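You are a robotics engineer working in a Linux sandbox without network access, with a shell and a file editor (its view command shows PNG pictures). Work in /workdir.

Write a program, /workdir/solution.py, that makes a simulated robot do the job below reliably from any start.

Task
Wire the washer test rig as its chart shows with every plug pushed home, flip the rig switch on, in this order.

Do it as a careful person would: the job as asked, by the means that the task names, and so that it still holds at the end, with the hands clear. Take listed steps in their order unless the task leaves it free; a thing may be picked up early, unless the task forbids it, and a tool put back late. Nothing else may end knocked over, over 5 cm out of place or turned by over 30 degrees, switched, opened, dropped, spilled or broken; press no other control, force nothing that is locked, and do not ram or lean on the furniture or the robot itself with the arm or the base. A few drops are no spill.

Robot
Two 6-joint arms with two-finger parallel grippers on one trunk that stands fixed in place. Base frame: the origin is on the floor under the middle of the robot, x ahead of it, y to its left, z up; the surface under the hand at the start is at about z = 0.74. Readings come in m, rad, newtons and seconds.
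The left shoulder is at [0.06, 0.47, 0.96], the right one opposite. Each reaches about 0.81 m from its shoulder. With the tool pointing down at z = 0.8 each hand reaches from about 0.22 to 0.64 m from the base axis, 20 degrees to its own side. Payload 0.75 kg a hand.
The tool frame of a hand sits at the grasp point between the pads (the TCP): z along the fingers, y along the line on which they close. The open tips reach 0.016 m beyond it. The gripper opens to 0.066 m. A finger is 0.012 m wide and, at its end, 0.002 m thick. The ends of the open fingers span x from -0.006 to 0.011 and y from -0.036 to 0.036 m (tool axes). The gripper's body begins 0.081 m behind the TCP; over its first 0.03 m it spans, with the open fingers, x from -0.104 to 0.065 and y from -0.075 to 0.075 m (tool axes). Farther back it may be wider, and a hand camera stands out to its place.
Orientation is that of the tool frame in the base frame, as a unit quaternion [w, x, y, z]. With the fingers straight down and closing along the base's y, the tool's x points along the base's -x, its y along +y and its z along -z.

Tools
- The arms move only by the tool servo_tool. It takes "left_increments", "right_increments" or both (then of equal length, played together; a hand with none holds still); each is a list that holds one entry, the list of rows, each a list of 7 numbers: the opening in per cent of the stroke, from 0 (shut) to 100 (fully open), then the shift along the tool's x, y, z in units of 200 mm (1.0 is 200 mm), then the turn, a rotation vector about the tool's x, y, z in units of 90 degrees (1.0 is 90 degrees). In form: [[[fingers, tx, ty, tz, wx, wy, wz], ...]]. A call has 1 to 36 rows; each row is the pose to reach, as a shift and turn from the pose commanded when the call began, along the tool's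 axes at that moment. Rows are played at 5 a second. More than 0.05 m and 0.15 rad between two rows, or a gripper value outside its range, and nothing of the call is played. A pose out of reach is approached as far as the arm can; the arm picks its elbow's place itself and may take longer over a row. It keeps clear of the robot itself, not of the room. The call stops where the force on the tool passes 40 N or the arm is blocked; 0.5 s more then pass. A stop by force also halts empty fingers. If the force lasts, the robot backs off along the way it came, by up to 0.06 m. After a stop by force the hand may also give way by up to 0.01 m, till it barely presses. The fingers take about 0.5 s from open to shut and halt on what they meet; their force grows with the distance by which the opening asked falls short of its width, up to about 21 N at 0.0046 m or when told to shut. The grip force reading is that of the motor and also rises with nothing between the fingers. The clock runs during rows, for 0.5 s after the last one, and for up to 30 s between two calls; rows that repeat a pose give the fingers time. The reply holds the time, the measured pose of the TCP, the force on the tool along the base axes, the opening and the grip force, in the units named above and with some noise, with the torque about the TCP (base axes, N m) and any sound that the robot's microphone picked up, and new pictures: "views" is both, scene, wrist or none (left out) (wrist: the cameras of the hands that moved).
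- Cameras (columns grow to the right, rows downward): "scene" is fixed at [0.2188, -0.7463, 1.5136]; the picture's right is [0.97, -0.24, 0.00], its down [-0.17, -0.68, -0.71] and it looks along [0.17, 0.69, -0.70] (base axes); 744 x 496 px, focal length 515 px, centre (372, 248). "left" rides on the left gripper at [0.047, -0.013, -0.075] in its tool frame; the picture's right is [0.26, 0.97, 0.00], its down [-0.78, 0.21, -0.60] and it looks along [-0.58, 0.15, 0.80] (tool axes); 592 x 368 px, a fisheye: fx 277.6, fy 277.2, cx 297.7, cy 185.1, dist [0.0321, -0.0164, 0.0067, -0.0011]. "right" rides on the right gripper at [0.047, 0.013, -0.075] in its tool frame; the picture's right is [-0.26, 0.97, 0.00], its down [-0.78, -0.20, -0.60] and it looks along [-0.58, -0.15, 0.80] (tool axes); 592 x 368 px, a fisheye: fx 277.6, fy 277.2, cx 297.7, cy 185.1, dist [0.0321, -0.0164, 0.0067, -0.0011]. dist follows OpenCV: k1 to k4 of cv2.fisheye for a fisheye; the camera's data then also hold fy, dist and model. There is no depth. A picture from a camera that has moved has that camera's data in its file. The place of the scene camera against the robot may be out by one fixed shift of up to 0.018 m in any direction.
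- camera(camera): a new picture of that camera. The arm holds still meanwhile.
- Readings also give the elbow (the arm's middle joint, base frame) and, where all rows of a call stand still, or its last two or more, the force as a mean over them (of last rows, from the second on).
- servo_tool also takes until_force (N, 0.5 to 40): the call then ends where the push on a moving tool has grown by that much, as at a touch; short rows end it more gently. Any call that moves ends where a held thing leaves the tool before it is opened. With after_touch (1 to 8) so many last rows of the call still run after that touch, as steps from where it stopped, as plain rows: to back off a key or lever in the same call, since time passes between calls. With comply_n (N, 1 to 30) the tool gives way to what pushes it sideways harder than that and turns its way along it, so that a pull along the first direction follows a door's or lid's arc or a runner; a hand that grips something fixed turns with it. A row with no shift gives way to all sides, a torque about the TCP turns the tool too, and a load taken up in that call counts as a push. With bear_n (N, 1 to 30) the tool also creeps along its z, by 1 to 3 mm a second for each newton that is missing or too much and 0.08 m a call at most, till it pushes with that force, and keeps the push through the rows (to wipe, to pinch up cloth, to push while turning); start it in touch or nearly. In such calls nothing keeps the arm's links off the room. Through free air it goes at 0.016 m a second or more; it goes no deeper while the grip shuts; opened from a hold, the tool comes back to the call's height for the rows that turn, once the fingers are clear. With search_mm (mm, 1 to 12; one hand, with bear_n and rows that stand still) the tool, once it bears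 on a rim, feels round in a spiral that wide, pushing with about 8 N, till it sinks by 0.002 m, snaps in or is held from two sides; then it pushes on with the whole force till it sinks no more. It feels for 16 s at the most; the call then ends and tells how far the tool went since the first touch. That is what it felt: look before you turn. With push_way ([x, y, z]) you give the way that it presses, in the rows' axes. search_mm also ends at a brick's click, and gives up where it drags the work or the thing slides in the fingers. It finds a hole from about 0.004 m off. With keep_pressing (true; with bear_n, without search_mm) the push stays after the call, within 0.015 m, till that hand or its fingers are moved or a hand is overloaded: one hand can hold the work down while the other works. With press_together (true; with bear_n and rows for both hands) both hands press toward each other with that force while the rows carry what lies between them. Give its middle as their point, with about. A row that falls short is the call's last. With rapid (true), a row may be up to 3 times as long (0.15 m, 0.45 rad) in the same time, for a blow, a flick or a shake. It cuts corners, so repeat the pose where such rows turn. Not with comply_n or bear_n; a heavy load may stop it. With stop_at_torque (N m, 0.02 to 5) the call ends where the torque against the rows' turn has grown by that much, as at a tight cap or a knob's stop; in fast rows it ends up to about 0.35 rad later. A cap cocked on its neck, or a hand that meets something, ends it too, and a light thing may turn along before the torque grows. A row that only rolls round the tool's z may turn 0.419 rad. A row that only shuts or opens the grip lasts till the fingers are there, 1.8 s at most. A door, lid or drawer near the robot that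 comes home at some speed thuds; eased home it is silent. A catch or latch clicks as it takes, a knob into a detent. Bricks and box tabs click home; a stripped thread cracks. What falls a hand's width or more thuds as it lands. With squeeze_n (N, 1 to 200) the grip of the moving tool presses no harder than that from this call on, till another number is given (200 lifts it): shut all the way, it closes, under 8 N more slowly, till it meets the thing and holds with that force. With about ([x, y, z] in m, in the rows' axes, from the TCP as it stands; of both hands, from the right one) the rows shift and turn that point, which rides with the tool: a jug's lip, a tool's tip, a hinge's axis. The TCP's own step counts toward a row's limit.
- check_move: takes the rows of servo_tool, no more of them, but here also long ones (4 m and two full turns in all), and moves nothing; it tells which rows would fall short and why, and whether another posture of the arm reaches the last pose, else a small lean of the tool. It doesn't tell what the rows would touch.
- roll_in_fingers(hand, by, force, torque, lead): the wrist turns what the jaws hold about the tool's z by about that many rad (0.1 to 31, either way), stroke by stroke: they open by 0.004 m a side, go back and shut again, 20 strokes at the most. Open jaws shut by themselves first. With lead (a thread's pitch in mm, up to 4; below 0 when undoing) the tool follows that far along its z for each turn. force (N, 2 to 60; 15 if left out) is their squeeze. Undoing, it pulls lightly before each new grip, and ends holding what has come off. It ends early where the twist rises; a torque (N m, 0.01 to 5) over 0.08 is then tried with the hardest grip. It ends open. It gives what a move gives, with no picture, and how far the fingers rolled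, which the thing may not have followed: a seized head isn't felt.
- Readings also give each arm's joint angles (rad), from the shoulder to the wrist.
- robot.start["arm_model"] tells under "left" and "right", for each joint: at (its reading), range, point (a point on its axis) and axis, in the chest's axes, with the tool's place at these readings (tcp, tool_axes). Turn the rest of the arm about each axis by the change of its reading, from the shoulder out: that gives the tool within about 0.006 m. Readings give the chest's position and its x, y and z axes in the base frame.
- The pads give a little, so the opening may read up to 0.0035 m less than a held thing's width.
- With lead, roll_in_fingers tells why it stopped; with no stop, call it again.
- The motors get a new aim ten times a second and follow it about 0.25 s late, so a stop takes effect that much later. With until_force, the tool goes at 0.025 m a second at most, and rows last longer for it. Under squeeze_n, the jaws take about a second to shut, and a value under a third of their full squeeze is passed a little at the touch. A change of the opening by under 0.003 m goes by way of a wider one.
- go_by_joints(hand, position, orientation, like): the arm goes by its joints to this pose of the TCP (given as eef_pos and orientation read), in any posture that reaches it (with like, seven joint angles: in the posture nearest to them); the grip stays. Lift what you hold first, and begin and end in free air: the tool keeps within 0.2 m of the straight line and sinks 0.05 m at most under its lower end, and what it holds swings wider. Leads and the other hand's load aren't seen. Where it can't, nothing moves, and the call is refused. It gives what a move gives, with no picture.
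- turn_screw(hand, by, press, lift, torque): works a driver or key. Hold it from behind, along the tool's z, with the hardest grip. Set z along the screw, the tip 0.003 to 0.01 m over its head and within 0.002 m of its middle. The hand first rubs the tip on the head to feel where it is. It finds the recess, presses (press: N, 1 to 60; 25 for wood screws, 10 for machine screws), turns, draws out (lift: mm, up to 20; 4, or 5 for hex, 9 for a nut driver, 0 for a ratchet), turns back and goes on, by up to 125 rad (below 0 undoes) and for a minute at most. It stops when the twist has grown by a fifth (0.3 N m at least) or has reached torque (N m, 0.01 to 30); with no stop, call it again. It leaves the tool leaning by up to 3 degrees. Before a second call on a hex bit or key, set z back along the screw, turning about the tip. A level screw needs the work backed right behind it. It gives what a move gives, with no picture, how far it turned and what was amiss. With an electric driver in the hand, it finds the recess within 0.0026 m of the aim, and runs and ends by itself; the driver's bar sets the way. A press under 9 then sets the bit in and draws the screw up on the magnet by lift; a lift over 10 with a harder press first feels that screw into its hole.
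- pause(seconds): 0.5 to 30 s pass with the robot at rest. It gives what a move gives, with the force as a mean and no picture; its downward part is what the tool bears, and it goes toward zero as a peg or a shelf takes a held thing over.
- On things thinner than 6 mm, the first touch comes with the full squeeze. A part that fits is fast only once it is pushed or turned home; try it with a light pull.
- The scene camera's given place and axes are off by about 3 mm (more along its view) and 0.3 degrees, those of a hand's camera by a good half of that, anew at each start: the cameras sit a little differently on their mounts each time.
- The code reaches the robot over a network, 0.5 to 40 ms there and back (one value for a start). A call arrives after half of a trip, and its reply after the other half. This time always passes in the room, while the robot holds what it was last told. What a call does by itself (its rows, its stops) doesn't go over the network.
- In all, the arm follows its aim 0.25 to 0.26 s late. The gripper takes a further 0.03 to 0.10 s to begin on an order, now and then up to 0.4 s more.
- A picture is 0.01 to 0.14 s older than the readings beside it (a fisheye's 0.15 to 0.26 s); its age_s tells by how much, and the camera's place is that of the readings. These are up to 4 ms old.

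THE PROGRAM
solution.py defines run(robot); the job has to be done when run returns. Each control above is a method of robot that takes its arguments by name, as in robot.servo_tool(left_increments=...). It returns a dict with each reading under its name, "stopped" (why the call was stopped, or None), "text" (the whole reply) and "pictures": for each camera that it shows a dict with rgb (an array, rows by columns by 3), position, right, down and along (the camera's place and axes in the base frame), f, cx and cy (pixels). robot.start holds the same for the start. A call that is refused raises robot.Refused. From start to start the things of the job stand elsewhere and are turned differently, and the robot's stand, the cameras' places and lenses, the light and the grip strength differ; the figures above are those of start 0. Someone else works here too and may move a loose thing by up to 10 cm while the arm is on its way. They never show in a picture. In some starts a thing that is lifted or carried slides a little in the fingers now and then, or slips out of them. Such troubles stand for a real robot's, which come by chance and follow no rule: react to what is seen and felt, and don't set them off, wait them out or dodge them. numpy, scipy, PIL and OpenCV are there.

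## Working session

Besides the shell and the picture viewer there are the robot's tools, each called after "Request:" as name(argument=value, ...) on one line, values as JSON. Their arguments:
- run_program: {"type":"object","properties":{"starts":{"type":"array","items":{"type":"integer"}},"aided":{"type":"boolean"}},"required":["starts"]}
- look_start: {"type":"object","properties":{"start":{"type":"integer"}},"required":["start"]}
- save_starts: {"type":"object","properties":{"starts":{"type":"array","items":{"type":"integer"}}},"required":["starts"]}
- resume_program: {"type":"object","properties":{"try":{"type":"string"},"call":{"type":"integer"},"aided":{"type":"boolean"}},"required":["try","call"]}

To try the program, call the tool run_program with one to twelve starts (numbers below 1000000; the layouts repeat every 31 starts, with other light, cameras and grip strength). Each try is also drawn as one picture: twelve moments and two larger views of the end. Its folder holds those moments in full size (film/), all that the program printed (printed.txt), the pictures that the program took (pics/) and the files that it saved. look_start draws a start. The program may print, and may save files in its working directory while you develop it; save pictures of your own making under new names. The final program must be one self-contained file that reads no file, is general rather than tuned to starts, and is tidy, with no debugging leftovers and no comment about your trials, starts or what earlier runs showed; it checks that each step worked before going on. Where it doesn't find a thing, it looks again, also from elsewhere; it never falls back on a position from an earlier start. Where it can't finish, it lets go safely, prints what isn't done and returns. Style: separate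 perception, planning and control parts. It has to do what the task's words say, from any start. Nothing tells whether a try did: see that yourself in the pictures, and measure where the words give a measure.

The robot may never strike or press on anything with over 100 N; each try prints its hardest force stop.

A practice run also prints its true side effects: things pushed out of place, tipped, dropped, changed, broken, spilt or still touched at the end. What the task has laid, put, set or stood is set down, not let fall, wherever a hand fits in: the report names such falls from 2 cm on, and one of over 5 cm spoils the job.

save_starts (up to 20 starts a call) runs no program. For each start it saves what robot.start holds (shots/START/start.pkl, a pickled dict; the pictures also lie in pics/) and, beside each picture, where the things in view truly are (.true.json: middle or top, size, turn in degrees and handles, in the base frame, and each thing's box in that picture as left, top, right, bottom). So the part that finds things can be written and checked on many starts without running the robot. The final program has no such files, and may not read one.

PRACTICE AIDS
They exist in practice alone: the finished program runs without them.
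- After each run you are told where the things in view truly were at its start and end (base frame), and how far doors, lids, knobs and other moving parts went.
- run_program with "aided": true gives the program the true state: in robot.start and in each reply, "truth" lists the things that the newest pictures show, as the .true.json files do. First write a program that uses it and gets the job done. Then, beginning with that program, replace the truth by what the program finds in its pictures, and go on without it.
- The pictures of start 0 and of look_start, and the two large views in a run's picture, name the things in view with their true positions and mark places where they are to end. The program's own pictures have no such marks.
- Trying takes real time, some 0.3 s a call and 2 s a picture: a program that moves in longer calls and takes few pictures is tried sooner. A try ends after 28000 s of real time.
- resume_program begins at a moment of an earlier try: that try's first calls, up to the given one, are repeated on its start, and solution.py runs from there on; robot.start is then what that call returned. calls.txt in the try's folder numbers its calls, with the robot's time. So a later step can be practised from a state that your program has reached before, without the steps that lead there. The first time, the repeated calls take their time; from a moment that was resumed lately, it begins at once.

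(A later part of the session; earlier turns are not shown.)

```bash
cd /workdir; cat src/p0_head.py; cat src/p3_plug.py
```

```text
"""Wire the washer test rig as its chart shows, then flip its switch on.

The hand cameras find the rig by its lettering, and the same sightings calibrate the arms.
Poses are 4x4 matrices.  Unless said otherwise they are in the rig's frame: the origin is on the
bench under the middle of the rig's front, x points into the rig, y to the left and z up.
A plug's frame sits in the middle of its body, with x toward its nose and y across its width.
"""
import copy
import itertools
from dataclasses import dataclass
from functools import cached_property, lru_cache

import cv2
import numpy as np
from numpy.linalg import inv, norm
from PIL import Image, ImageDraw
from scipy.spatial.transform import Rotation
import sys; sys.path.insert(0, '/workdir')  #dbg
from devtools import log, snap, Proxy  #dbg

# ======================================================================================
# Shapes of the things (m)
# ======================================================================================
BENCH_Z = 0.74
SOCKET_Z = 0.046
FRONT_Z = (0.016, 0.086)
CONTROLLER_HALF = 0.135
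CONTROLLER_SOCKETS = {letter: 0.110 - 0.044 * i for i, letter in enumerate("ABCDEF")}
PLATE_SOCKETS = (0.395, 0.295, 0.195, -0.195, -0.295, -0.395)
PLATE_HALF = 0.040
BOARD_FRONT = -0.012
PART_NAMES = ("DOOR LOCK", "DRAIN PUMP", "HEAT SENSOR", "INLET VALVE", "LEVEL SWITCH", "MOTOR")
HUES = {"RED": 1.5, "ORANGE": 27, "YELLOW": 55, "GREEN": 130, "BLUE": 220, "PURPLE": 278}
WOOD_HUE = 33
LEAD_LENGTHS = {"RED": 0.25, "ORANGE": 0.40, "YELLOW": 0.25, "GREEN": 0.41, "BLUE": 0.60, "PURPLE": 0.60}

PLUG_HALF = np.array([0.014, 0.010, 0.008])
PLUG_ROUNDING = 0.0023
NOSE_LENGTH = 0.012
BOOT_RADIUS = 0.004
TAIL_LENGTH = 0.026
NOSE_TIP = np.array([PLUG_HALF[0] + NOSE_LENGTH, 0, 0])

FULL_OPENING = 0.066
FINGERTIP = np.array([0.005, 0, 0.016])
FINGERTIP_HALF = 0.005
FINGER_CORNERS = np.array([[0.0101, side * FULL_OPENING / 2, 0.0147] for side in (-1, 1)])
CORNERS = np.array(list(itertools.product((-1, 1), repeat=3)))


class Trouble(Exception):
    """A step did not work."""


# ======================================================================================
# Geometry
# ======================================================================================
def pose(position=(0, 0, 0), turn=(0, 0, 0)):
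    """A pose from a position and a rotation vector or matrix."""
    result = np.eye(4)
    result[:3, 3] = position
    result[:3, :3] = turn if np.ndim(turn) == 2 else Rotation.from_rotvec(turn).as_matrix()
    return result


def apply(frame, points):
    return np.asarray(points) @ frame[:3, :3].T + frame[:3, 3]


def twist(frame):
    """Shift and rotation vector of a pose; the inverse of step()."""
    return np.r_[frame[:3, 3], Rotation.from_matrix(frame[:3, :3]).as_rotvec()]


def step(motion):
    return pose(motion[:3], motion[3:])


def unit(vectors):
    return vectors / (norm(vectors, axis=-1, keepdims=True) + 1e-12)


def axes_pose(position, axes):
    """A pose from its origin and its three, slightly rounded, axes."""
    return pose(position, Rotation.from_matrix(np.transpose(axes)).as_matrix())


def hand_pose(position, tilt, yaw=0.0):
    """The tool with its fingers down, leaning `tilt` degrees toward the heading `yaw`."""
    lean = Rotation.from_euler("ZY", [yaw, -tilt], degrees=True).as_matrix()
    return pose(position, lean @ np.diag([-1.0, 1.0, -1.0]))


def heading(frame):
    """Direction of a frame's x axis on the bench, in degrees."""
    return np.degrees(np.arctan2(frame[1, 0], frame[0, 0]))


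def level(frame):
    """A frame turned upright, with its place and heading kept."""
    return pose(frame[:3, 3], [0, 0, np.radians(heading(frame))])


def turn_rates(points, axes, about):
    """Twists (6 x n) of the frame `about`, in its own axes, for unit turns round the given lines."""
    own = about[:3, :3]
    return np.c_[np.cross(axes, about[:3, 3] - points) @ own, axes @ own].T


class Chain:
    """Forward and inverse kinematics of one arm, in the base frame."""

    def __init__(self, start, hand):
        model = start["arm_model"][hand]
        chest = axes_pose(start["chest position"], start["chest axes"])
        self.used = [i for i, axis in enumerate(model["axis"]) if norm(axis) > 0.5]
        self.axes = unit(np.array(model["axis"])[self.used]) @ chest[:3, :3].T
        self.points = apply(chest, np.array(model["point"])[self.used])
        self.rest = np.array(model["at"])[self.used]
        self.low, self.high = np.array(model["range"])[self.used].T
        self.rest_tool = chest @ axes_pose(model["tcp"], model["tool_axes"])

    def lines(self, joints):
        """The tool's pose, and a point and the direction of each joint's axis."""
        turns = Rotation.from_rotvec(self.axes * (joints - self.rest)[:, None]).as_matrix()
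        moved, points, axes = np.eye(4), [], []
        for point, axis, turn in zip(self.points, self.axes, turns):
            points.append(apply(moved, point))
            axes.append(moved[:3, :3] @ axis)
            moved = moved @ pose(point - turn @ point, turn)
        return moved @ self.rest_tool, np.array(points), np.array(axes)

    def tool(self, joints):
        return self.lines(joints)[0]

    def solve(self, goal, guess):
        """Joint angles near `guess` that put the tool at `goal`, or None."""
        joints = np.array(guess, float)
        for _ in range(40):
            tool, points, axes = self.lines(joints)
            error = twist(inv(tool) @ goal)
            if norm(error) < 1e-5:
                return joints
            change = np.linalg.lstsq(turn_rates(points, axes, tool), error, rcond=1e-3)[0]
            joints += change * min(1, 0.3 / np.abs(change).max())
        return None

    def room(self, joints):
        """How far each joint is from the ends of its range."""
        return np.minimum(joints - self.low, self.high - joints)

    def reach(self, goal):
        """Joint angles for `goal` with the elbow up and the wrist bent downward, or None."""
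        away = goal[:3, 3] - 0.2 * goal[:3, 2] - self.points[0]
        joints = self.solve(goal, [-np.arctan2(away[1], away[0]), 0.7, 1.3, 0, 1, -np.arctan2(away[1], away[0])])
        if joints is None:
            return None
        if joints[4] < 0:
            joints = joints * [1, 1, 1, 1, -1, 1] + [0, 0, 0, np.pi, 0, np.pi]
        return (joints + np.pi) % (2 * np.pi) - np.pi


# ======================================================================================
# Perception: plugs
# ======================================================================================
def bench_white(view):
    """The colour that grey has in this picture, taken from the bench; None if too little shows."""
    x, y = np.meshgrid(np.arange(-0.18, -0.02, 0.006), np.arange(-0.5, 0.5, 0.006))
    pixels = view.project(np.c_[x.ravel(), y.ravel(), 0 * x.ravel()])
    columns, rows = pixels[view.shows(pixels)].astype(int).T
    colours = view.rgb[rows, columns].astype(np.float32)
    top = colours.max(1)
    colours = colours[(top > 60) & (top < 250) & (colours.min(1) > 0.6 * top)]
    return np.median(colours / colours.mean(1, keepdims=True), 0) if len(colours) > 50 else None


def colour_strength(view, colour):
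    """How much of a lead's colour each pixel holds; 0 for greys."""
    pure = cv2.cvtColor(np.float32([[[HUES[colour], 1, 1]]]), cv2.COLOR_HSV2RGB)[0, 0]
    return (view.rgb / view.white @ unit(pure - pure.mean())).astype(np.float32)


def plug_outline(eye, boot=True):
    """The rim of a plug's coloured body as seen from `eye`, all in the plug's frame.

    Returns points, the directions that lead out of the colour there, and the rim's own directions.
    """
    core = PLUG_HALF - PLUG_ROUNDING
    points, outward, along = [], [], []
    for a, b, c in ((0, 1, 2), (1, 2, 0), (2, 0, 1)):
        for sign_b, sign_c in itertools.product((-1, 1), repeat=2):
            corner = np.zeros(3)
            corner[[b, c]] = sign_b * core[b], sign_c * core[c]
            normal = unit(np.cross(np.eye(3)[a], corner - eye))
            normal *= np.sign(normal[b] * sign_b)
            if normal[c] * sign_c > 0:
                for place in np.linspace(-core[a], core[a], int(core[a] / 0.0007)):
                    points.append(corner + np.eye(3)[a] * place + PLUG_ROUNDING * normal)
                    outward.append(normal)
                    along.append(np.eye(3)[a])
    points, outward, along = np.array(points), np.array(outward), np.array(along)
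    if not boot or eye[0] > -PLUG_HALF[0]:
        return points, outward, along
    tail = np.outer(PLUG_HALF[0] + np.linspace(0, 0.025, 12), [-1, 0, 0])
    free = norm(np.cross(unit(points - eye)[:, None], tail - eye), axis=-1).min(1) > BOOT_RADIUS + 0.0004
    angles = np.arctan2(eye[2], eye[1]) + np.linspace(-1.2, 1.2, 12 if eye[0] < -0.035 else 0)
    ring = np.c_[0 * angles, np.cos(angles), np.sin(angles)]
    return (np.r_[points[free], BOOT_RADIUS * ring - [PLUG_HALF[0], 0, 0]], np.r_[outward[free], -ring],
            np.r_[along[free], np.cross(ring, [1, 0, 0])])


def find_rim(view, strength, plug, reach):
    """Seek the colour's rim across a plug's expected outline.

    Returns the outline's points, the picture's normals there, the rim's pixels and which were found.
    """
    points, outward, along = plug_outline(apply(inv(plug), view.pose[:3, 3]))
    pixels = view.project(apply(plug, points))
    normals = unit(view.project(apply(plug, points + 1e-4 * along)) - pixels)[:, ::-1] * [1, -1]
    normals *= np.sign(((view.project(apply(plug, points + 1e-4 * outward)) - pixels) * normals).sum(1))[:, None]
    offsets = np.arange(-reach - 2, reach + 2.01, 0.25)
    profiles = sample(strength, pixels[:, None] + offsets[:, None] * normals[:, None])
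    windows = np.lib.stride_tricks.sliding_window_view(profiles, 17, axis=1)
    inside, outside = windows[..., :3].mean(-1), windows[..., -3:].mean(-1)
    fall = np.maximum(inside - outside, 1e-3)
    sharpness = (windows[..., 6] - windows[..., 10]) / (fall + 6) * ((outside < 0.7 * inside) & (fall > 5))
    best = np.arange(len(points)), sharpness.argmax(1)
    covered = np.clip((windows[best] - outside[best][:, None]) / fall[best][:, None], 0, 1).sum(1)
    rim = pixels + (offsets[best[1]] + (covered - 0.5) * 0.25)[:, None] * normals
    return points, normals, rim, (sharpness[best] > 0.15) & view.shows(rim, 3)


@dataclass
class Plug:
    """A plug as seen: `fit` is the share of its outline that the picture bears out."""
    colour: str
    pose: np.ndarray
    fit: float = 1

    @property
    def at(self):
        return self.pose[:3, 3]

    @property
    def is_on_side(self):
        return abs(self.pose[2, 2]) < abs(self.pose[2, 1])

    @property
    def is_raised(self):
        return self.at[2] > 0.014


def fit_plug(view, colour, strength, guess, spread):
    """Fit a plug's outline to a picture; `spread` tells how far each part of its twist may stray."""
    plug = guess
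    for reach in (4, 4, 3, 2, 1.5):
        points, normals, rim, found = find_rim(view, strength, plug, reach)
        for _ in range(3):
            misses = ((rim - view.project(apply(plug, points))) * normals).sum(1)
            moved = [((rim - view.project(apply(plug @ step(1e-6 * motion), points))) * normals).sum(1)
                     for motion in np.eye(6)]
            rates = (misses - np.array(moved)).T / 1e-6
            weight = found / 0.5 ** 2 / (1 + (misses / (0.4 * reach)) ** 2) ** 2
            known = rates.T @ (rates * weight[:, None]) + np.diag(spread ** -2)
            pull = rates.T @ (weight * misses) - twist(inv(guess) @ plug) / spread ** 2
            plug = plug @ step(np.linalg.solve(known, pull))
    hidden = ~found & (sample(view.other_colours(colour), view.project(apply(plug, points))) > 0.5)
    borne_out = found / (1 + (misses / 0.9) ** 4)
    return Plug(colour, plug, borne_out.sum() / (len(points) - min(hidden.sum(), len(points) / 3)))


def best_placing(view, mask, plugs, shifts):
    """Of some poses, each tried at some shifts, the one whose outline suits a mask best."""
    best = (-np.inf, None)
    for plug in plugs:
        points, outward, _ = plug_outline(apply(inv(plug), view.pose[:3, 3]), boot=False)
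        inner, outer = (sample(mask, view.project(apply(plug, points[::2] + outward[::2] * side) + shifts[:, None]))
                        for side in (-0.0015, 0.0015))
        scores = (inner - outer).mean(1)
        if scores.max() > best[0]:
            best = scores.max(), pose(shifts[scores.argmax()]) @ plug
    return best[1]


def tail_evidence(view, mask, plug):
    """How much the rear end of a plug's pose looks like a tail: a black boot, then the cable."""
    boot = view.project(apply(plug, [[-0.021, 0, 0], [-0.024, 0, 0]]))
    beside = view.project(apply(plug, [[-0.022, 0.014, -0.008], [-0.022, -0.014, -0.008]]))
    cable = view.project(apply(plug, [[[x, y, -0.001] for y in np.arange(-0.003, 0.0031, 0.001)]
                                      for x in (-0.030, -0.033, -0.036)]))
    darkness = 1 - sample(view.grey, boot).mean() / max(sample(view.grey, beside).max(), 1)
    uncoloured = view.shows(boot).all() and sample(mask, boot).max() < 0.5
    return uncoloured * (0.5 * np.clip(darkness, 0, 1) + sample(mask, cable).max(1).mean())


def grid_shifts(first, second, reach, size):
    steps = np.arange(-reach, reach + size / 2, size)
    return np.array([a * first + b * second for a in steps for b in steps])


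LYING_SPREAD = np.array([0.01, 0.01, 0.001, 0.03, 0.03, 0.3])
TUMBLED_SPREAD = np.array([0.01, 0.01, 0.01, 0.3, 0.3, 0.3])
HELD_SPREAD = np.array([0.006, 0.001, 0.004, 0.01, 0.15, 0.01])


def colour_lumps(view, colour, height):
    """Places before the rig, at a height, where a colour with any lead across it is too thick to be a cable."""
    bridged = cv2.morphologyEx(view.masks[colour], cv2.MORPH_CLOSE, np.ones((15, 15)))
    mask = np.maximum(view.masks[colour], bridged * view.other_colours(colour))
    thickness = cv2.distanceTransform(mask.astype(np.uint8), cv2.DIST_L2, 5)
    rows, columns = np.nonzero(thickness > 1.5)
    rays = view.rays(np.c_[columns, rows])
    ranges = (view.pose[2, 3] - height) / np.maximum(-rays[:, 2], 0.15)
    places = view.pose[:3, 3] + rays * ranges[:, None]
    radii = thickness[rows, columns] * ranges / view.focal[0]
    beside = np.abs(places[:, 1]) > max(PLATE_SOCKETS) + PLATE_HALF + 0.03
    radii *= (rays[:, 2] < -0.15) & (places[:, 0] < np.where(beside, 0.08, BOARD_FRONT - 0.006)) & (radii < 0.016)
    radii *= norm(places[:, :2], axis=1) < 0.75
    lumps = []
    while len(radii) and radii.max() > 0.0048 and len(lumps) < 6:
        lumps.append(places[radii.argmax()])
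        radii *= norm(places - lumps[-1], axis=1) > 0.022
    return lumps


def fit_loose_plug(view, colour, places, turns, spread, shift=0.0015):
    """Fit a plug from the best of some places and turns (yaw, pitch, roll), and tell its tail from its nose."""
    mask, strength = view.masks[colour], colour_strength(view, colour)
    turns = Rotation.from_euler("ZYX", turns, degrees=True).as_matrix()
    guess = best_placing(view, mask, [pose(place, turn) for place in places for turn in turns],
                         grid_shifts(*np.eye(3)[:2], 0.009, shift))
    plug = fit_plug(view, colour, strength, guess, spread)
    reverse = plug.pose @ pose(turn=np.pi * np.eye(3)[1 + np.abs(plug.pose[2, 1:3]).argmax()])
    if tail_evidence(view, mask, reverse) > tail_evidence(view, mask, plug.pose) + 0.5:
        return fit_plug(view, colour, strength, reverse, spread)
    return plug


def lying_plug(view, colour, lump):
    """A lump taken for a plug that lies on the bench, flat or on a side."""
    yaws = range(-90, 90, 15)
    flat = fit_loose_plug(view, colour, [(*lump[:2], PLUG_HALF[2])], [(yaw, 0, 0) for yaw in yaws], LYING_SPREAD)
    if flat.fit > 0.85:
        return flat
    on_side = fit_loose_plug(view, colour, [(*lump[:2], PLUG_HALF[1])], [(yaw, 0, 90) for yaw in yaws],
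                             LYING_SPREAD[[0, 2, 1, 3, 5, 4]])
    return on_side if on_side.fit > flat.fit + 0.15 else flat


def tumbled_plug(view, colour, lump):
    """A lump taken for a plug that leans on something or hangs on another lead."""
    ray = lump - view.pose[:3, 3]
    places = [lump + ray * (height - lump[2]) / ray[2] for height in (0.016, 0.03)]
    strength, fits = colour_strength(view, colour), []
    for pitch, roll in itertools.product((-40, -15, 15), (-60, -30, 0, 30, 60, 90)):
        turns = [(yaw, pitch, roll) for yaw in range(-80, 100, 20)]
        guess = fit_loose_plug(view, colour, places, turns, TUMBLED_SPREAD, 0.003)
        fits.append(fit_plug(view, colour, strength, guess.pose, TUMBLED_SPREAD))
    return max(fits, key=lambda plug: plug.fit)


def in_line(view, first, second):
    """Whether two places would be taken for each other in a picture."""
    return norm(np.cross(unit(first - view.pose[:3, 3]), second - view.pose[:3, 3])) < 0.015


def loose_plugs(view, colour, tumbled_within):
    """The plugs of a colour that lie on the bench and, up to a distance, those that have come to rest above it."""
    fits = [lying_plug(view, colour, lump) for lump in colour_lumps(view, colour, 0.010)]
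    for lump in colour_lumps(view, colour, 0.03) if tumbled_within else ():
        to_beat = max([plug.fit + 0.12 for plug in fits if in_line(view, plug.at, lump)] + [0.75])
        if to_beat < 0.92 and norm(lump - view.pose[:3, 3]) < tumbled_within:
            plug = tumbled_plug(view, colour, lump)
            if plug.fit > to_beat and PLUG_HALF[2] < plug.at[2] < SOCKET_Z and plug.at[0] < -0.02:
                fits = [plug] + [other for other in fits if not in_line(view, other.at, lump)]
    plugs = []
    for plug in fits:
        if plug.fit > 0.5 and all(norm(plug.at - other.at) > 0.015 for other in plugs):
            plugs.append(plug)
    return plugs


def held_plug(view, colour, expected):
    """The plug between the fingers, which may have slid or pivoted from where it is expected."""
    strength = colour_strength(view, colour)
    shifts = grid_shifts(expected[:3, 0], expected[:3, 2], 0.012, 0.001)
    best = fit_plug(view, colour, strength, expected, HELD_SPREAD)
    for pitch in (0, -6, 6, -14, 14, -24, 24, -36, 36):
        if abs(pitch) > 6 and best.fit > 0.75:
            break
        guess = best_placing(view, view.masks[colour], [expected @ pose(turn=[0, np.radians(pitch), 0])], shifts)
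        best = max(best, fit_plug(view, colour, strength, guess, HELD_SPREAD), key=lambda plug: plug.fit)
    return best


SEATED_SPREAD = np.array([0.006, 0.001, 0.001, 0.03, 0.03, 0.03])


def seated_plug(view, colour, home):
    """The plug in or partly in the socket where `home` is its place."""
    strength = colour_strength(view, colour)
    fits = [fit_plug(view, colour, strength, pose([-out, 0, 0]) @ home, SEATED_SPREAD) for out in (0, 0.004, 0.008)]
    return fits[0] if fits[0].fit > 0.8 else max(fits, key=lambda plug: plug.fit)


def room_beside(view, plug):
    """How much free bench there is to the left and to the right of a plug, before another lead."""
    widths = np.arange(0.001, 0.02, 0.001)
    room = []
    for side in (1, -1):
        strip = [[[x, side * (PLUG_HALF[1] + width), -0.003] for x in np.linspace(-0.007, 0.007, 8)]
                 for width in widths]
        taken = sample(view.other_colours(plug.colour), view.project(apply(level(plug.pose), strip))) > 0.5
        room.append(min(widths[taken.sum(1) > 1], default=widths[-1]))
    return room


def clutter(view, plug):
    """The share of the bench under and round a plug's pose that other leads take up."""
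    patch = apply(plug.pose, grid_shifts(*np.eye(3)[:2], 0.02, 0.002) - [0, 0, 0.004])
    return sample(view.other_colours(plug.colour), view.project(patch)).mean()


def leads_over(views, plug, heights, half_width, rear=-0.05):
    """The points round a lying plug, at some heights over its middle, that all pictures give to another lead."""
    grid = np.meshgrid(np.arange(rear, 0.04, 0.002), np.arange(-half_width, half_width + 0.001, 0.002), heights)
    points = apply(level(plug.pose), np.stack(grid, -1))
    pixels = [view.project(points) for view in views]
    taken = [np.all([sample(view.masks[colour], at) > 0.3 for view, at in zip(views, pixels)], 0)
             for colour in HUES if colour != plug.colour]
    return points[np.any(taken, 0)]


def nose_is_covered(view, plug):
    """Whether another lead lies on or just before a plug's nose, and might be lifted with it."""
    return len(leads_over([view], plug, [0.006], 0.006, rear=0.008)) > 3
```

```bash
cd /workdir; cat src/p4_chart.py; cat src/p5_plan.py
```

```text
# ======================================================================================
# Perception: the chart
# ======================================================================================
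# On the chart's face, from the middle of its foot: rows of a letter, a colour bar and a part's name.
CHART_HALF, CHART_HEIGHT, CHART_LEAN = 0.21, 0.298, 30
CHART_ROWS = {letter: 0.2425 - 0.0371 * i for i, letter in enumerate(CONTROLLER_SOCKETS)}
CHART_TILE, CHART_BAR, CHART_NAME = (0.159, 0.196), (0.014, 0.1535), (-0.195, 0.0015)


def line_width(text, height):
    return lettering(text, 100).shape[1] * height / 100


def line_marks(text, left, z, height, ink, paint, pieces):
    return word_marks(text, left - line_width(text, height) / 2, z, height, ink, paint, pieces)


def chart_name_marks(name, z):
    height = min(0.0214, (CHART_NAME[1] - CHART_NAME[0]) / line_width(name, 1))
    return line_marks(name, CHART_NAME[1], z, height, INK, LIGHT_PAINT, 3)[:2]


def search_chart(view):
    """Seek the chart behind the rig by its title and its letters; sets view.pose in its frame."""
    boxes = [(-CHART_HALF, CHART_HALF, 0.035, 0.265, LIGHT_PAINT), (-CHART_HALF, CHART_HALF, 0.265, CHART_HEIGHT, DARK_PAINT)]
    marks = line_marks("TEST RIG WIRING", 0.197, 0.2825, 0.0197, LIGHT_PAINT, DARK_PAINT, 6)
    for letter, z in CHART_ROWS.items():
        boxes += [(*CHART_TILE, z - 0.0155, z + 0.0155, DARK_PAINT), (*CHART_BAR, z - 0.0115, z + 0.0115, 0.45),
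                  (*CHART_NAME, z - 0.0107, z + 0.0107, 0.5)]
        marks += word_marks(letter, np.mean(CHART_TILE), z, 0.0214, LIGHT_PAINT, DARK_PAINT, 1)
    planes = [pose([x, 0, BENCH_Z], Rotation.from_euler("ZY", [yaw, CHART_LEAN], degrees=True).as_matrix())
              for x in np.arange(0.62, 0.86, 0.02) for yaw in range(-20, 21, 4)]
    return search_face(view, boxes, marks, planes, 0.003, (0.3, 0.05))


class Chart:
    """The colours and the parts' names by letter, gathered from as many pictures as it takes.

    `y` tells where along the rig the chart's writing has its middle.
    """

    def __init__(self):
        self.colours, self.names = {}, {}
        self.y = 0.0

    def is_read(self):
        return len(set(self.colours.values())) == len(set(self.names.values())) == len(CHART_ROWS)

    def read(self, placed, rig):
        """Take in what a picture shows clearly, given the rig's pose in the base frame."""
        view = copy.copy(placed)
        view.read = rig @ placed.pose
        if len(search_chart(view).points) < 6:
            return
        self.y = apply(placed.pose @ inv(view.pose), [0, 0.01, CHART_HEIGHT / 2])[1]
        for letter, z in CHART_ROWS.items():
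            bar = view.project(np.array([[0, y, z] for y in np.linspace(*CHART_BAR, 30)[[2, 3, 4, -5, -4, -3]]]))
            shares = {colour: sample(mask, bar).mean() for colour, mask in view.masks.items()}
            if max(shares.values()) > 0.8:
                self.colours[letter] = max(shares, key=shares.get)
            if name := best_name(view, lambda part: chart_name_marks(part, z), 5, 0.75):
                self.names[letter] = name


# ======================================================================================
# Perception: the switch
# ======================================================================================
LEVER_PIVOT = np.array([0.035, -0.060, 0.088])
LEVER_HALF = np.array([0.003, 0.005, 0.0085])
LEVER_THROW = np.radians(30)
LEVER_PLATE_HALF = np.array([0.0105, 0.008, 0.001])


def silhouette(view, points):
    sheet = np.zeros(view.grey.shape, np.uint8)
    return cv2.fillConvexPoly(sheet, cv2.convexHull(np.int32(16 * view.project(points))), 1, shift=4) > 0


def switch_is_on(view):
    """Whether the red lever shows where it leans when it is on."""
    lever = CORNERS * LEVER_HALF + [0, 0, LEVER_HALF[2]]
    off, on = (silhouette(view, apply(pose(LEVER_PIVOT, [0, lean, 0]), lever)) for lean in (-LEVER_THROW, LEVER_THROW))
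    telling = on & ~off & ~silhouette(view, LEVER_PIVOT + CORNERS * LEVER_PLATE_HALF)
    log("   switch", view.masks["RED"][telling].mean(), telling.sum())  #dbg
    return view.masks["RED"][telling].sum() > 0.6 * max(telling.sum(), 50)


# ======================================================================================
# Perception: what is known of the bench
# ======================================================================================
@dataclass
class Socket:
    """A socket, the colour of the plug that belongs in it, and how far the work on it has got."""
    name: str
    y: float
    colour: str
    filled: bool = False
    latched: bool = False
    tries: int = 0
    setbacks: int = 0
    wipes: int = 0

    @property
    def home(self):
        """The pose of a plug that is pushed home in it."""
        return pose([-PLUG_HALF[0], self.y, SOCKET_Z])

    def has_home(self, plug):
        """Whether a plug shows at home; one that was heard to snap in is either that or well out."""
        return plug.fit > 0.6 and plug.at[0] > -PLUG_HALF[0] - (0.0035 if self.latched else 0.0022)


class Eyes:
    """Places the hands' pictures against the rig, and remembers the labels and loose plugs in them."""

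    def __init__(self, calibration):
        self.calibration = calibration
        self.marks = plain_marks()
        self.plates = {}
        self.whites = {}
        self.loose = {colour: [] for colour in HUES}

    def has_found_rig(self, hand):
        return hand in self.whites

    def place(self, hand, joints, picture):
        """The picture as a View with its pose; None if this hand has yet to find the rig."""
        view = View(picture)
        if self.has_found_rig(hand):
            matches = locate_camera(view, *self.calibration.expect(hand, joints, view), self.marks)
        else:
            matches = search_rig(view, self.marks)
            if len(matches.points) < 7 or np.ptp(matches.points[:, 1]) < 0.12:
                return None
        if len(matches.points):
            self.calibration.add(hand, joints, view, matches)
        for y in set(PLATE_SOCKETS) - set(self.plates.values()):
            if (name := read_label(view, y)) and name not in self.plates:
                self.plates[name] = y
                self.marks += label_marks(name, y)
        white = bench_white(view)
        view.white = self.whites[hand] = self.whites.get(hand, np.ones(3)) if white is None else white
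        view.n = len(matches.points)  #dbg
        return view

    def note_plugs(self, view, sockets):
        """Remember the loose plugs in a picture, the latest sightings first."""
        for colour in HUES:
            filled = [socket for socket in sockets if socket.colour == colour and socket.filled]
            if wanted := 2 - len(filled):
                seen = [plug for plug in loose_plugs(view, colour, 0.35 * (colour in self.missing(sockets)))
                        if plug.fit > 0.65 and not any(in_line(view, plug.at, socket.home[:3, 3]) for socket in filled)]
                seen.sort(key=lambda plug: -plug.fit)
                earlier = self.loose[colour]
                for plug in seen:
                    earlier = without_nearest(earlier, plug.at, 0.05 if len(seen + earlier) <= wanted else 0.15)
                self.loose[colour] = (seen + earlier)[:wanted]

    def missing(self, sockets):
        """The colours of which fewer loose plugs are known than there are empty sockets."""
        return [colour for colour, plugs in self.loose.items()
                if len(plugs) < sum(socket.colour == colour and not socket.filled for socket in sockets)]

    def forget(self, plug):
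        self.loose[plug.colour] = without_nearest(self.loose[plug.colour], plug.at, 0.05)


def nearest(plugs, place, within):
    near = [plug for plug in plugs if norm(plug.at - place) < within]
    return min(near, key=lambda plug: norm(plug.at - place), default=None)


def without_nearest(plugs, place, within):
    gone = nearest(plugs, place, within)
    return [plug for plug in plugs if plug is not gone]


# ======================================================================================
# Planning
# ======================================================================================
# Solids as (lower corner, upper corner): the bench, the rig's board, its boxes and the parts on it.
FIXED_SOLIDS = np.array([
    [(-1, -1, -1), (1, 1, -0.006)],
    [(BOARD_FRONT, -0.45, 0), (0.14, 0.45, FRONT_Z[0])],
    [(0, -0.44, 0), (0.14, 0.44, FRONT_Z[1])],
    [(0.02, -0.44, 0), (0.14, 0.44, 0.125)],
])
TRAVEL_Z = 0.13
OPENING_Z = 0.09
CARRY_Z = 0.056
CARRY_X = -0.10
HOVER = 0.045
STAND_OFF = 0.012
RELEASE_OPENING = 0.031
HOVER_OPENING = 0.042


def hand_points(opening):
    """Points on the outside of the hand, in the tool's frame."""
    depth = np.linspace(0, 0.066, 12)
    faces = [side * (opening / 2 + outer * (0.002 + 0.38 * depth)) for side in (-1, 1) for outer in (0, 1)]
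    points = [np.c_[edge + slope * depth, face, FINGERTIP[2] - depth]
              for edge, slope in ((-0.002, -0.39), (0.003, -0.06), (0.008, 0.27)) for face in faces]
    for x, half_width, z in ((-0.04, 0.075, -0.075), (0.025, 0.075, -0.075), (0.065, 0.025, -0.072),
                             (-0.10, 0.035, -0.095), (-0.122, 0.035, -0.12)):
        points.append(np.array([[x, y, z] for y in np.linspace(-half_width, half_width, 5)]))
    return np.concatenate(points)


def solids_of(sockets):
    """All that the hand must not touch: the fixed solids and the plugs that are in."""
    half = np.array([0.02, *PLUG_HALF[1:]])
    plugs = [[-0.02, socket.y, SOCKET_Z] + np.array([-half, half]) for socket in sockets if socket.filled]
    return np.concatenate([FIXED_SOLIDS, np.reshape(plugs, (-1, 2, 3))])


def clearance(tool, opening, solids):
    """The least distance between the hand and the solids; below zero if it is in one."""
    points = apply(tool, hand_points(opening))[:, None]
    return np.maximum(solids[:, 0] - points, points - solids[:, 1]).max(-1).min()


def strain(arm, tool):
    """How near a pose takes the arm to the ends of its reach or to a straight wrist; inf if too near."""
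    joints = arm.joints_for(tool)
    if joints is None:
        return np.inf
    room = np.r_[arm.chain.room(joints)[[1, 2, 3, 5]], joints[4]]
    spare = (room - [0.025, 0.35, 0.9, 0.15, 0.18]) / [0.25, 0.4, 0.8, 0.3, 0.25]
    return np.inf if spare.min() < 0 else 3 * (np.maximum(1 - spare, 0) ** 2).sum()


def within_reach(arm, tools):
    return [tool for tool in tools if strain(arm, tool) < np.inf]


def pose_cost(arm, tool, opening, solids):
    """How bad it is to work at a pose; inf if it can't be done."""
    gap = clearance(tool, opening, solids)
    return np.inf if gap < 0.001 else strain(arm, tool) + max(0.005 - gap, 0) / 0.002


def grasp_pose(tilt, setback, swivel=0):
    """The tool in the frame of a level plug: its fingertips low on the body and short of the front."""
    lean = np.radians(tilt)
    tips = [0.006 * np.tan(lean) - 0.001 - setback, 0, 0.005 * abs(np.sin(lean)) - 0.0055]
    return hand_pose(tips, tilt, swivel) @ pose(-FINGERTIP)


@dataclass
class Plan:
    """Which arm takes a plug how, and the plug's goal.

    The hand comes `swivel` degrees askew, and the closing fingers turn the plug into line.
    """
    cost: float
    arm: "Arm"
    tilt: float
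    setback: float
    swivel: float
    goal: np.ndarray

    def tool_at(self, plug):
        return level(plug.pose) @ grasp_pose(self.tilt, self.setback, self.swivel)


def plan_move(arms, plug, goal, solids, tilts=(15, 20, 25, 30, 35, 40, 45)):
    """The easiest way to take a plug and bring it to `goal`, or None."""
    best = Plan(np.inf, None, 0, 0, 0, goal)
    for arm, tilt, setback in itertools.product(arms, tilts, (0, 0.004)):
        cost = abs(tilt - 24) / 20 + 100 * setback
        if cost < best.cost:
            cost += 1.5 * pose_cost(arm, goal @ grasp_pose(tilt, setback), RELEASE_OPENING, solids)
        for swivel in (0, -12, 12, -24, 24):
            plan = Plan(cost + (swivel / 16) ** 2, arm, tilt, setback, swivel, goal)
            if plan.cost < best.cost:
                plan.cost += pose_cost(arm, plan.tool_at(plug), RELEASE_OPENING, solids)
                best = min(best, plan, key=lambda option: option.cost)
    return best if best.arm else None


def plan_relay(arms, plug, socket, solids, view):
    """A move to a place on the bench, free in this picture, from which the plug is easier to plug in; or None."""
    places = []
    turned = heading(plug.pose)
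    across = np.linspace(min(plug.at[1], socket.y) - 0.02, max(plug.at[1], socket.y) + 0.02, 6)
    for x, y, yaw in itertools.product((-0.09, -0.125, -0.16), across, {0, 0.35 * turned}):
        place = Plug(plug.colour, pose([x, y, PLUG_HALF[2]], [0, 0, np.radians(yaw)]))
        if onward := plan_move(arms, place, socket.home, solids, (20, 30, 40)):
            places.append((onward.cost + 5 * norm(place.at - plug.at) + 25 * clutter(view, place), place.pose))
    options = []
    for cost, place in sorted(places, key=lambda entry: entry[0]):
        if plan := plan_move(arms, plug, place, solids, (-10, 0, 10, 25, 40)):
            plan.cost += cost
            options.append(plan)
        if len(options) == 4:
            break
    return min(options, key=lambda plan: plan.cost, default=None)


def fitted_grasp(plug, plan, room):
    """The tool's pose and opening for a grasp with so much room on each side; it stays above a lead that is close."""
    left, right = np.clip((np.array(room) - 0.002) / 2, 0.004, 0.006)
    opening = 2 * PLUG_HALF[1] + left + right + 0.01 * abs(np.sin(np.radians(plan.swivel)))
    return pose([0, 0, 0.003 * (min(room) < 0.008)]) @ plan.tool_at(plug) @ pose([0, (left - right) / 2, 0]), opening


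def squared_grasp(plug, swivel, tool):
    """The tool's pose in the frame of a plug that the fingers have just centred and turned into line."""
    grasp = inv(level(plug.pose) @ pose(turn=[0, 0, np.radians(swivel)])) @ tool
    return hand_pose([grasp[0, 3], 0, grasp[2, 3]], np.degrees(np.arctan2(-grasp[2, 0], -grasp[0, 0])))


def clearing_stroke(taken, plug, plan, gap, solids):
    """How the shut fingers sweep other leads, which take up the points `taken`, out of the way of a grasp.

    Returns the tool's poses where they come down, where they stop and over the grasp, all `gap` above
    the plug's top; None if nothing is in the way.
    """
    tool = plan.tool_at(plug)
    along = tool[:3, 2]
    rise = plug.at[2] + PLUG_HALF[2] + gap - apply(tool, FINGERTIP + [FINGERTIP_HALF, 0, 0])[2]
    skim = tool @ pose([0, 0, rise / along[2]])
    frame = pose(apply(skim, FINGERTIP), [0, 0, np.radians(heading(tool) + 180)])
    spots = apply(inv(frame), taken - np.outer((taken[:, 2] - frame[2, 3]) / along[2], along))[:, :2]
    caught = spots[(np.abs(spots) < [0.013, RELEASE_OPENING / 2 + 0.003]).all(1)]
    if len(caught) < 5:
        return None
    onward = unit(apply(inv(frame), plan.goal[:3, 3])[:2])

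    def shifted(shift):
        return pose(frame[:3, :2] @ shift) @ skim

    def push_from(entry):
        return unit(caught[np.argsort(norm(caught - entry, axis=1))[:max(len(caught) // 4, 5)]].mean(0) - entry)

    def cost(entry):
        hit = (np.abs(spots - entry) < [0.0085, 0.005]).all(1).sum()
        return 0.01 * hit + norm(entry) + 0.005 * push_from(entry) @ (onward + [1, 0])

    for entry in sorted(grid_shifts(*np.eye(2), 0.024, 0.003), key=cost)[:20]:
        stroke = shifted(entry), shifted(0.01 * push_from(entry)), skim
        if all(pose_cost(plan.arm, way, 0, solids) < np.inf for way in stroke):
            return stroke
    return None


def tipping_stroke(plug, plan):
    """The tool's poses between which the shut fingers push over a plug that lies on its side."""
    return [level(plug.pose) @ pose([0, y, PLUG_HALF[1]]) @ grasp_pose(plan.tilt, 0) for y in (0.018, -0.008)]


def lifting_path(start, x):
    """A plug's way up to the carrying height, and back from the rig to `x` if it is nearer than that."""
    rise = CARRY_Z - start[2, 3]
    return [pose([0, 0, rise / 3]) @ start, pose([min(x - start[0, 3], 0), 0, rise]) @ start]


def carry_path(start, goal):
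    """A plug's way from where it lies to just before its goal: low, but over the plugs that are in."""
    if abs(start[1, 3] - goal[1, 3]) < 0.02:
        return lifting_path(start, -0.07)
    return lifting_path(start, CARRY_X) + [pose([CARRY_X - goal[0, 3], 0, CARRY_Z - goal[2, 3]]) @ goal]


def wiping_path(socket):
    """A plug's way out of a socket and then down the rig's front, so that its nose takes along a lead that hangs there."""
    nose_tips = ((-0.016, 0), (-0.016, 0.016), (-0.002, 0.016), (-0.002, -0.016), (-0.024, -0.016))
    return [pose([x - NOSE_LENGTH, 0, z]) @ socket.home for x, z in nose_tips]


def on_bench(tool, grasp):
    """A pose of the tool lowered until the plug in it, or a fingertip, all but touches the bench."""
    body = np.r_[CORNERS * (PLUG_HALF - 0.001), [NOSE_TIP - [0, 0, 0.004]]]
    lowest = min(apply(tool @ inv(grasp), body)[:, 2].min(), apply(tool, hand_points(0))[:, 2].min())
    return pose([min(-0.05 - tool[0, 3], 0), 0, 0.002 - lowest]) @ tool


def way_out(arm):
    """The pose that draws a low hand back along its fingers until they may open; none if it isn't low."""
    rise = OPENING_Z - arm.tool[2, 3]
    ways = [arm.tool @ pose([0, 0, -rise]), pose([0, 0, rise]) @ arm.tool]
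    return within_reach(arm, ways)[:1] if rise > 0.005 else []


def way_up(arm):
    """The pose that takes the hand straight up to the travelling height; none if it is about there."""
    tool = arm.tool
    rise = TRAVEL_Z - tool[2, 3]
    ways = [pose([0, 0, rise]) @ tool, tool @ pose([0, 0, -rise]), tool @ pose([0, 0, -rise / 2])]
    return within_reach(arm, ways)[:1] if rise > 0.02 else []


def vantage(arms, liked_arm, place, away, liked_tilt, yaw):
    """An arm and a pose from which `place` shows between the open fingers, `away` beyond them."""
    options = []
    for arm, tilt in itertools.product(arms, (0, 12, 24, 36, 48)):
        tool = hand_pose(place, tilt, yaw) @ pose([0.25 * away - 0.005, 0, -away])
        cost = pose_cost(arm, tool, FULL_OPENING, FIXED_SOLIDS) + abs(tilt - liked_tilt) / 25
        options.append((cost + 1.5 * (arm is not liked_arm), arm, tool))
    cost, arm, tool = min(options, key=lambda option: option[0])
    if cost == np.inf:
        raise Trouble("no hand can look there")
    return arm, tool


def switch_pose(arms):
    """The arm for the switch, and its pose with the shut fingertips where the lever stands upright."""
    options = []
    for arm, tilt in itertools.product(arms, (20, 25, 30, 35, 40, 45)):
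        tips = LEVER_PIVOT + [0, 0, 0.007 + FINGERTIP_HALF * np.sin(np.radians(tilt))]
        tool = hand_pose(tips, tilt) @ pose(-FINGERTIP)
        options.append((strain(arm, tool) + abs(tilt - 25) / 20, arm, tool))
    return min(options, key=lambda option: option[0])[1:]


def pair_up(sockets, loose):
    """Give the known loose plugs their sockets, such that the two ends of a lead don't cross."""
    pairs = []
    for colour, plugs in loose.items():
        empty = [socket for socket in sockets if socket.colour == colour and not socket.filled]
        pairs += min((list(zip(plugs, order)) for order in itertools.permutations(empty)),
                     key=lambda choice: sum((plug.at[1] - socket.y) ** 2 for plug, socket in choice))
    return pairs


def lead_path(plugs, length):
    """Roughly how a lead lies, given its plugs' poses: back from each, bulging a little, and across."""
    tails = np.array([apply(plug, [-PLUG_HALF[0] - TAIL_LENGTH, 0, 0])[:2] for plug in plugs])
    span = abs(tails[0, 1] - tails[1, 1])
    back = tails[:, 0].mean() - (length + 0.043 - span) / 2
    legs = []
    for plug, (x, y) in zip(plugs, tails):
        depth, out = max(x - back, 0.03), np.sign(y - tails[:, 1].mean())
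        legs.append([plug[:2, 3], (x, y), (x - 0.55 * depth, y + 0.11 * out * depth), (x - 0.85 * depth, y),
                     (x - depth, y - out * min(0.05, span / 2))])
    bends = legs[0] + legs[1][::-1]
    return np.concatenate([np.linspace(a, b, 20) for a, b in zip(bends, bends[1:])])


def drawn_after(plug, socket):
    """A loose plug's pose once the other end of its lead has been brought to a socket."""
    reach = 0.85 * LEAD_LENGTHS[plug.colour]
    shift = np.clip(plug.at[1], socket.y - reach, socket.y + reach) - plug.at[1]
    return pose([-0.45 * abs(shift), shift, 0]) @ level(plug.pose) @ pose(turn=[0, 0, -9 * shift])


def snagging(path, own_path, socket):
    """How likely a plug, at the start of its own lead's path, is to snag on a lead that was laid over it.

    That lead may cover the plug; or it lies on the plug's cable, and the way to the socket leads over it.
    """
    loop = np.float32([(0, path[0, 1]), *path, (0, path[-1, 1])])
    inside = np.clip([cv2.pointPolygonTest(loop, tuple(point), True) / 0.015
                      for point in (own_path[0], (-0.04, socket.y), *own_path[20:80:10])], -1, 1)
    parted = (1 - inside[0] * inside[1:]) / 2
    return 2 * parted[0] * parted[1:].max() + covering(path, own_path[0])


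def covering(path, place):
    return np.clip((0.034 - norm(path - place, axis=1).min()) / 0.022, 0, 1) ** 2


def next_pair(pairs, sockets, side):
    """The plug and socket to do next, in the order that least often snags, swings or drags a lead.

    `side` is that of the arm at work, which is kept where that costs nothing.
    """
    plugs = {socket.name: plug for plug, socket in pairs}
    by_name = {socket.name: socket for socket in sockets}
    ends = {colour: frozenset(socket.name for socket in sockets if socket.colour == colour) for colour in HUES}
    mate = {name: min(ends[socket.colour] - {name}) for name, socket in by_name.items()}

    @lru_cache(None)
    def path_from(name, loose):
        """The path of a lead from one of its ends, with these of its ends still loose."""
        def pose_of(end):
            if end not in loose:
                return by_name[end].home
            return plugs[end].pose if mate[end] in loose else drawn_after(plugs[end], by_name[mate[end]])

        return lead_path([pose_of(name), pose_of(mate[name])], LEAD_LENGTHS[by_name[name].colour])

    @lru_cache(None)
    def hindrance(name, colour, loose):
        """What a lead adds to the cost of filling the socket `name`, with these ends of both leads loose."""
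        socket, theirs = by_name[name], loose & ends[colour]
        own_path = path_from(name, loose & ends[socket.colour])
        if colour == socket.colour:
            if len(theirs) == 1:
                return 0
            other = plugs[mate[name]].at[1]
            squeeze = (abs(other - plugs[name].at[1]) - abs(other - socket.y)) / LEAD_LENGTHS[colour]
            return 7 * max(squeeze, 0) ** 2 + 2 * abs(drawn_after(plugs[mate[name]], socket)[1, 3] - other)
        path = path_from(min(ends[colour]), theirs)
        return 0.3 * covering(path, own_path[0]) if len(theirs) == 2 else snagging(path, own_path, socket) * (1.5 - len(theirs) / 2)

    def cost(name, loose, last_side):
        own_side = 1 if by_name[name].y + plugs[name].at[1] > 0.08 else -1
        own = sum(hindrance(name, colour, loose & (ends[colour] | {name, mate[name]})) for colour in HUES)
        return own + 0.03 * (own_side != last_side) + least_cost(loose - {name}, own_side)

    @lru_cache(None)
    def least_cost(loose, last_side):
        return min((cost(name, loose, last_side) for name in loose), default=0)

    log("order cost", float(least_cost(frozenset(plugs), side)))  #dbg
    return min(pairs, key=lambda pair: cost(pair[1].name, frozenset(plugs), side) + 0.4 * pair[1].setbacks)
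```

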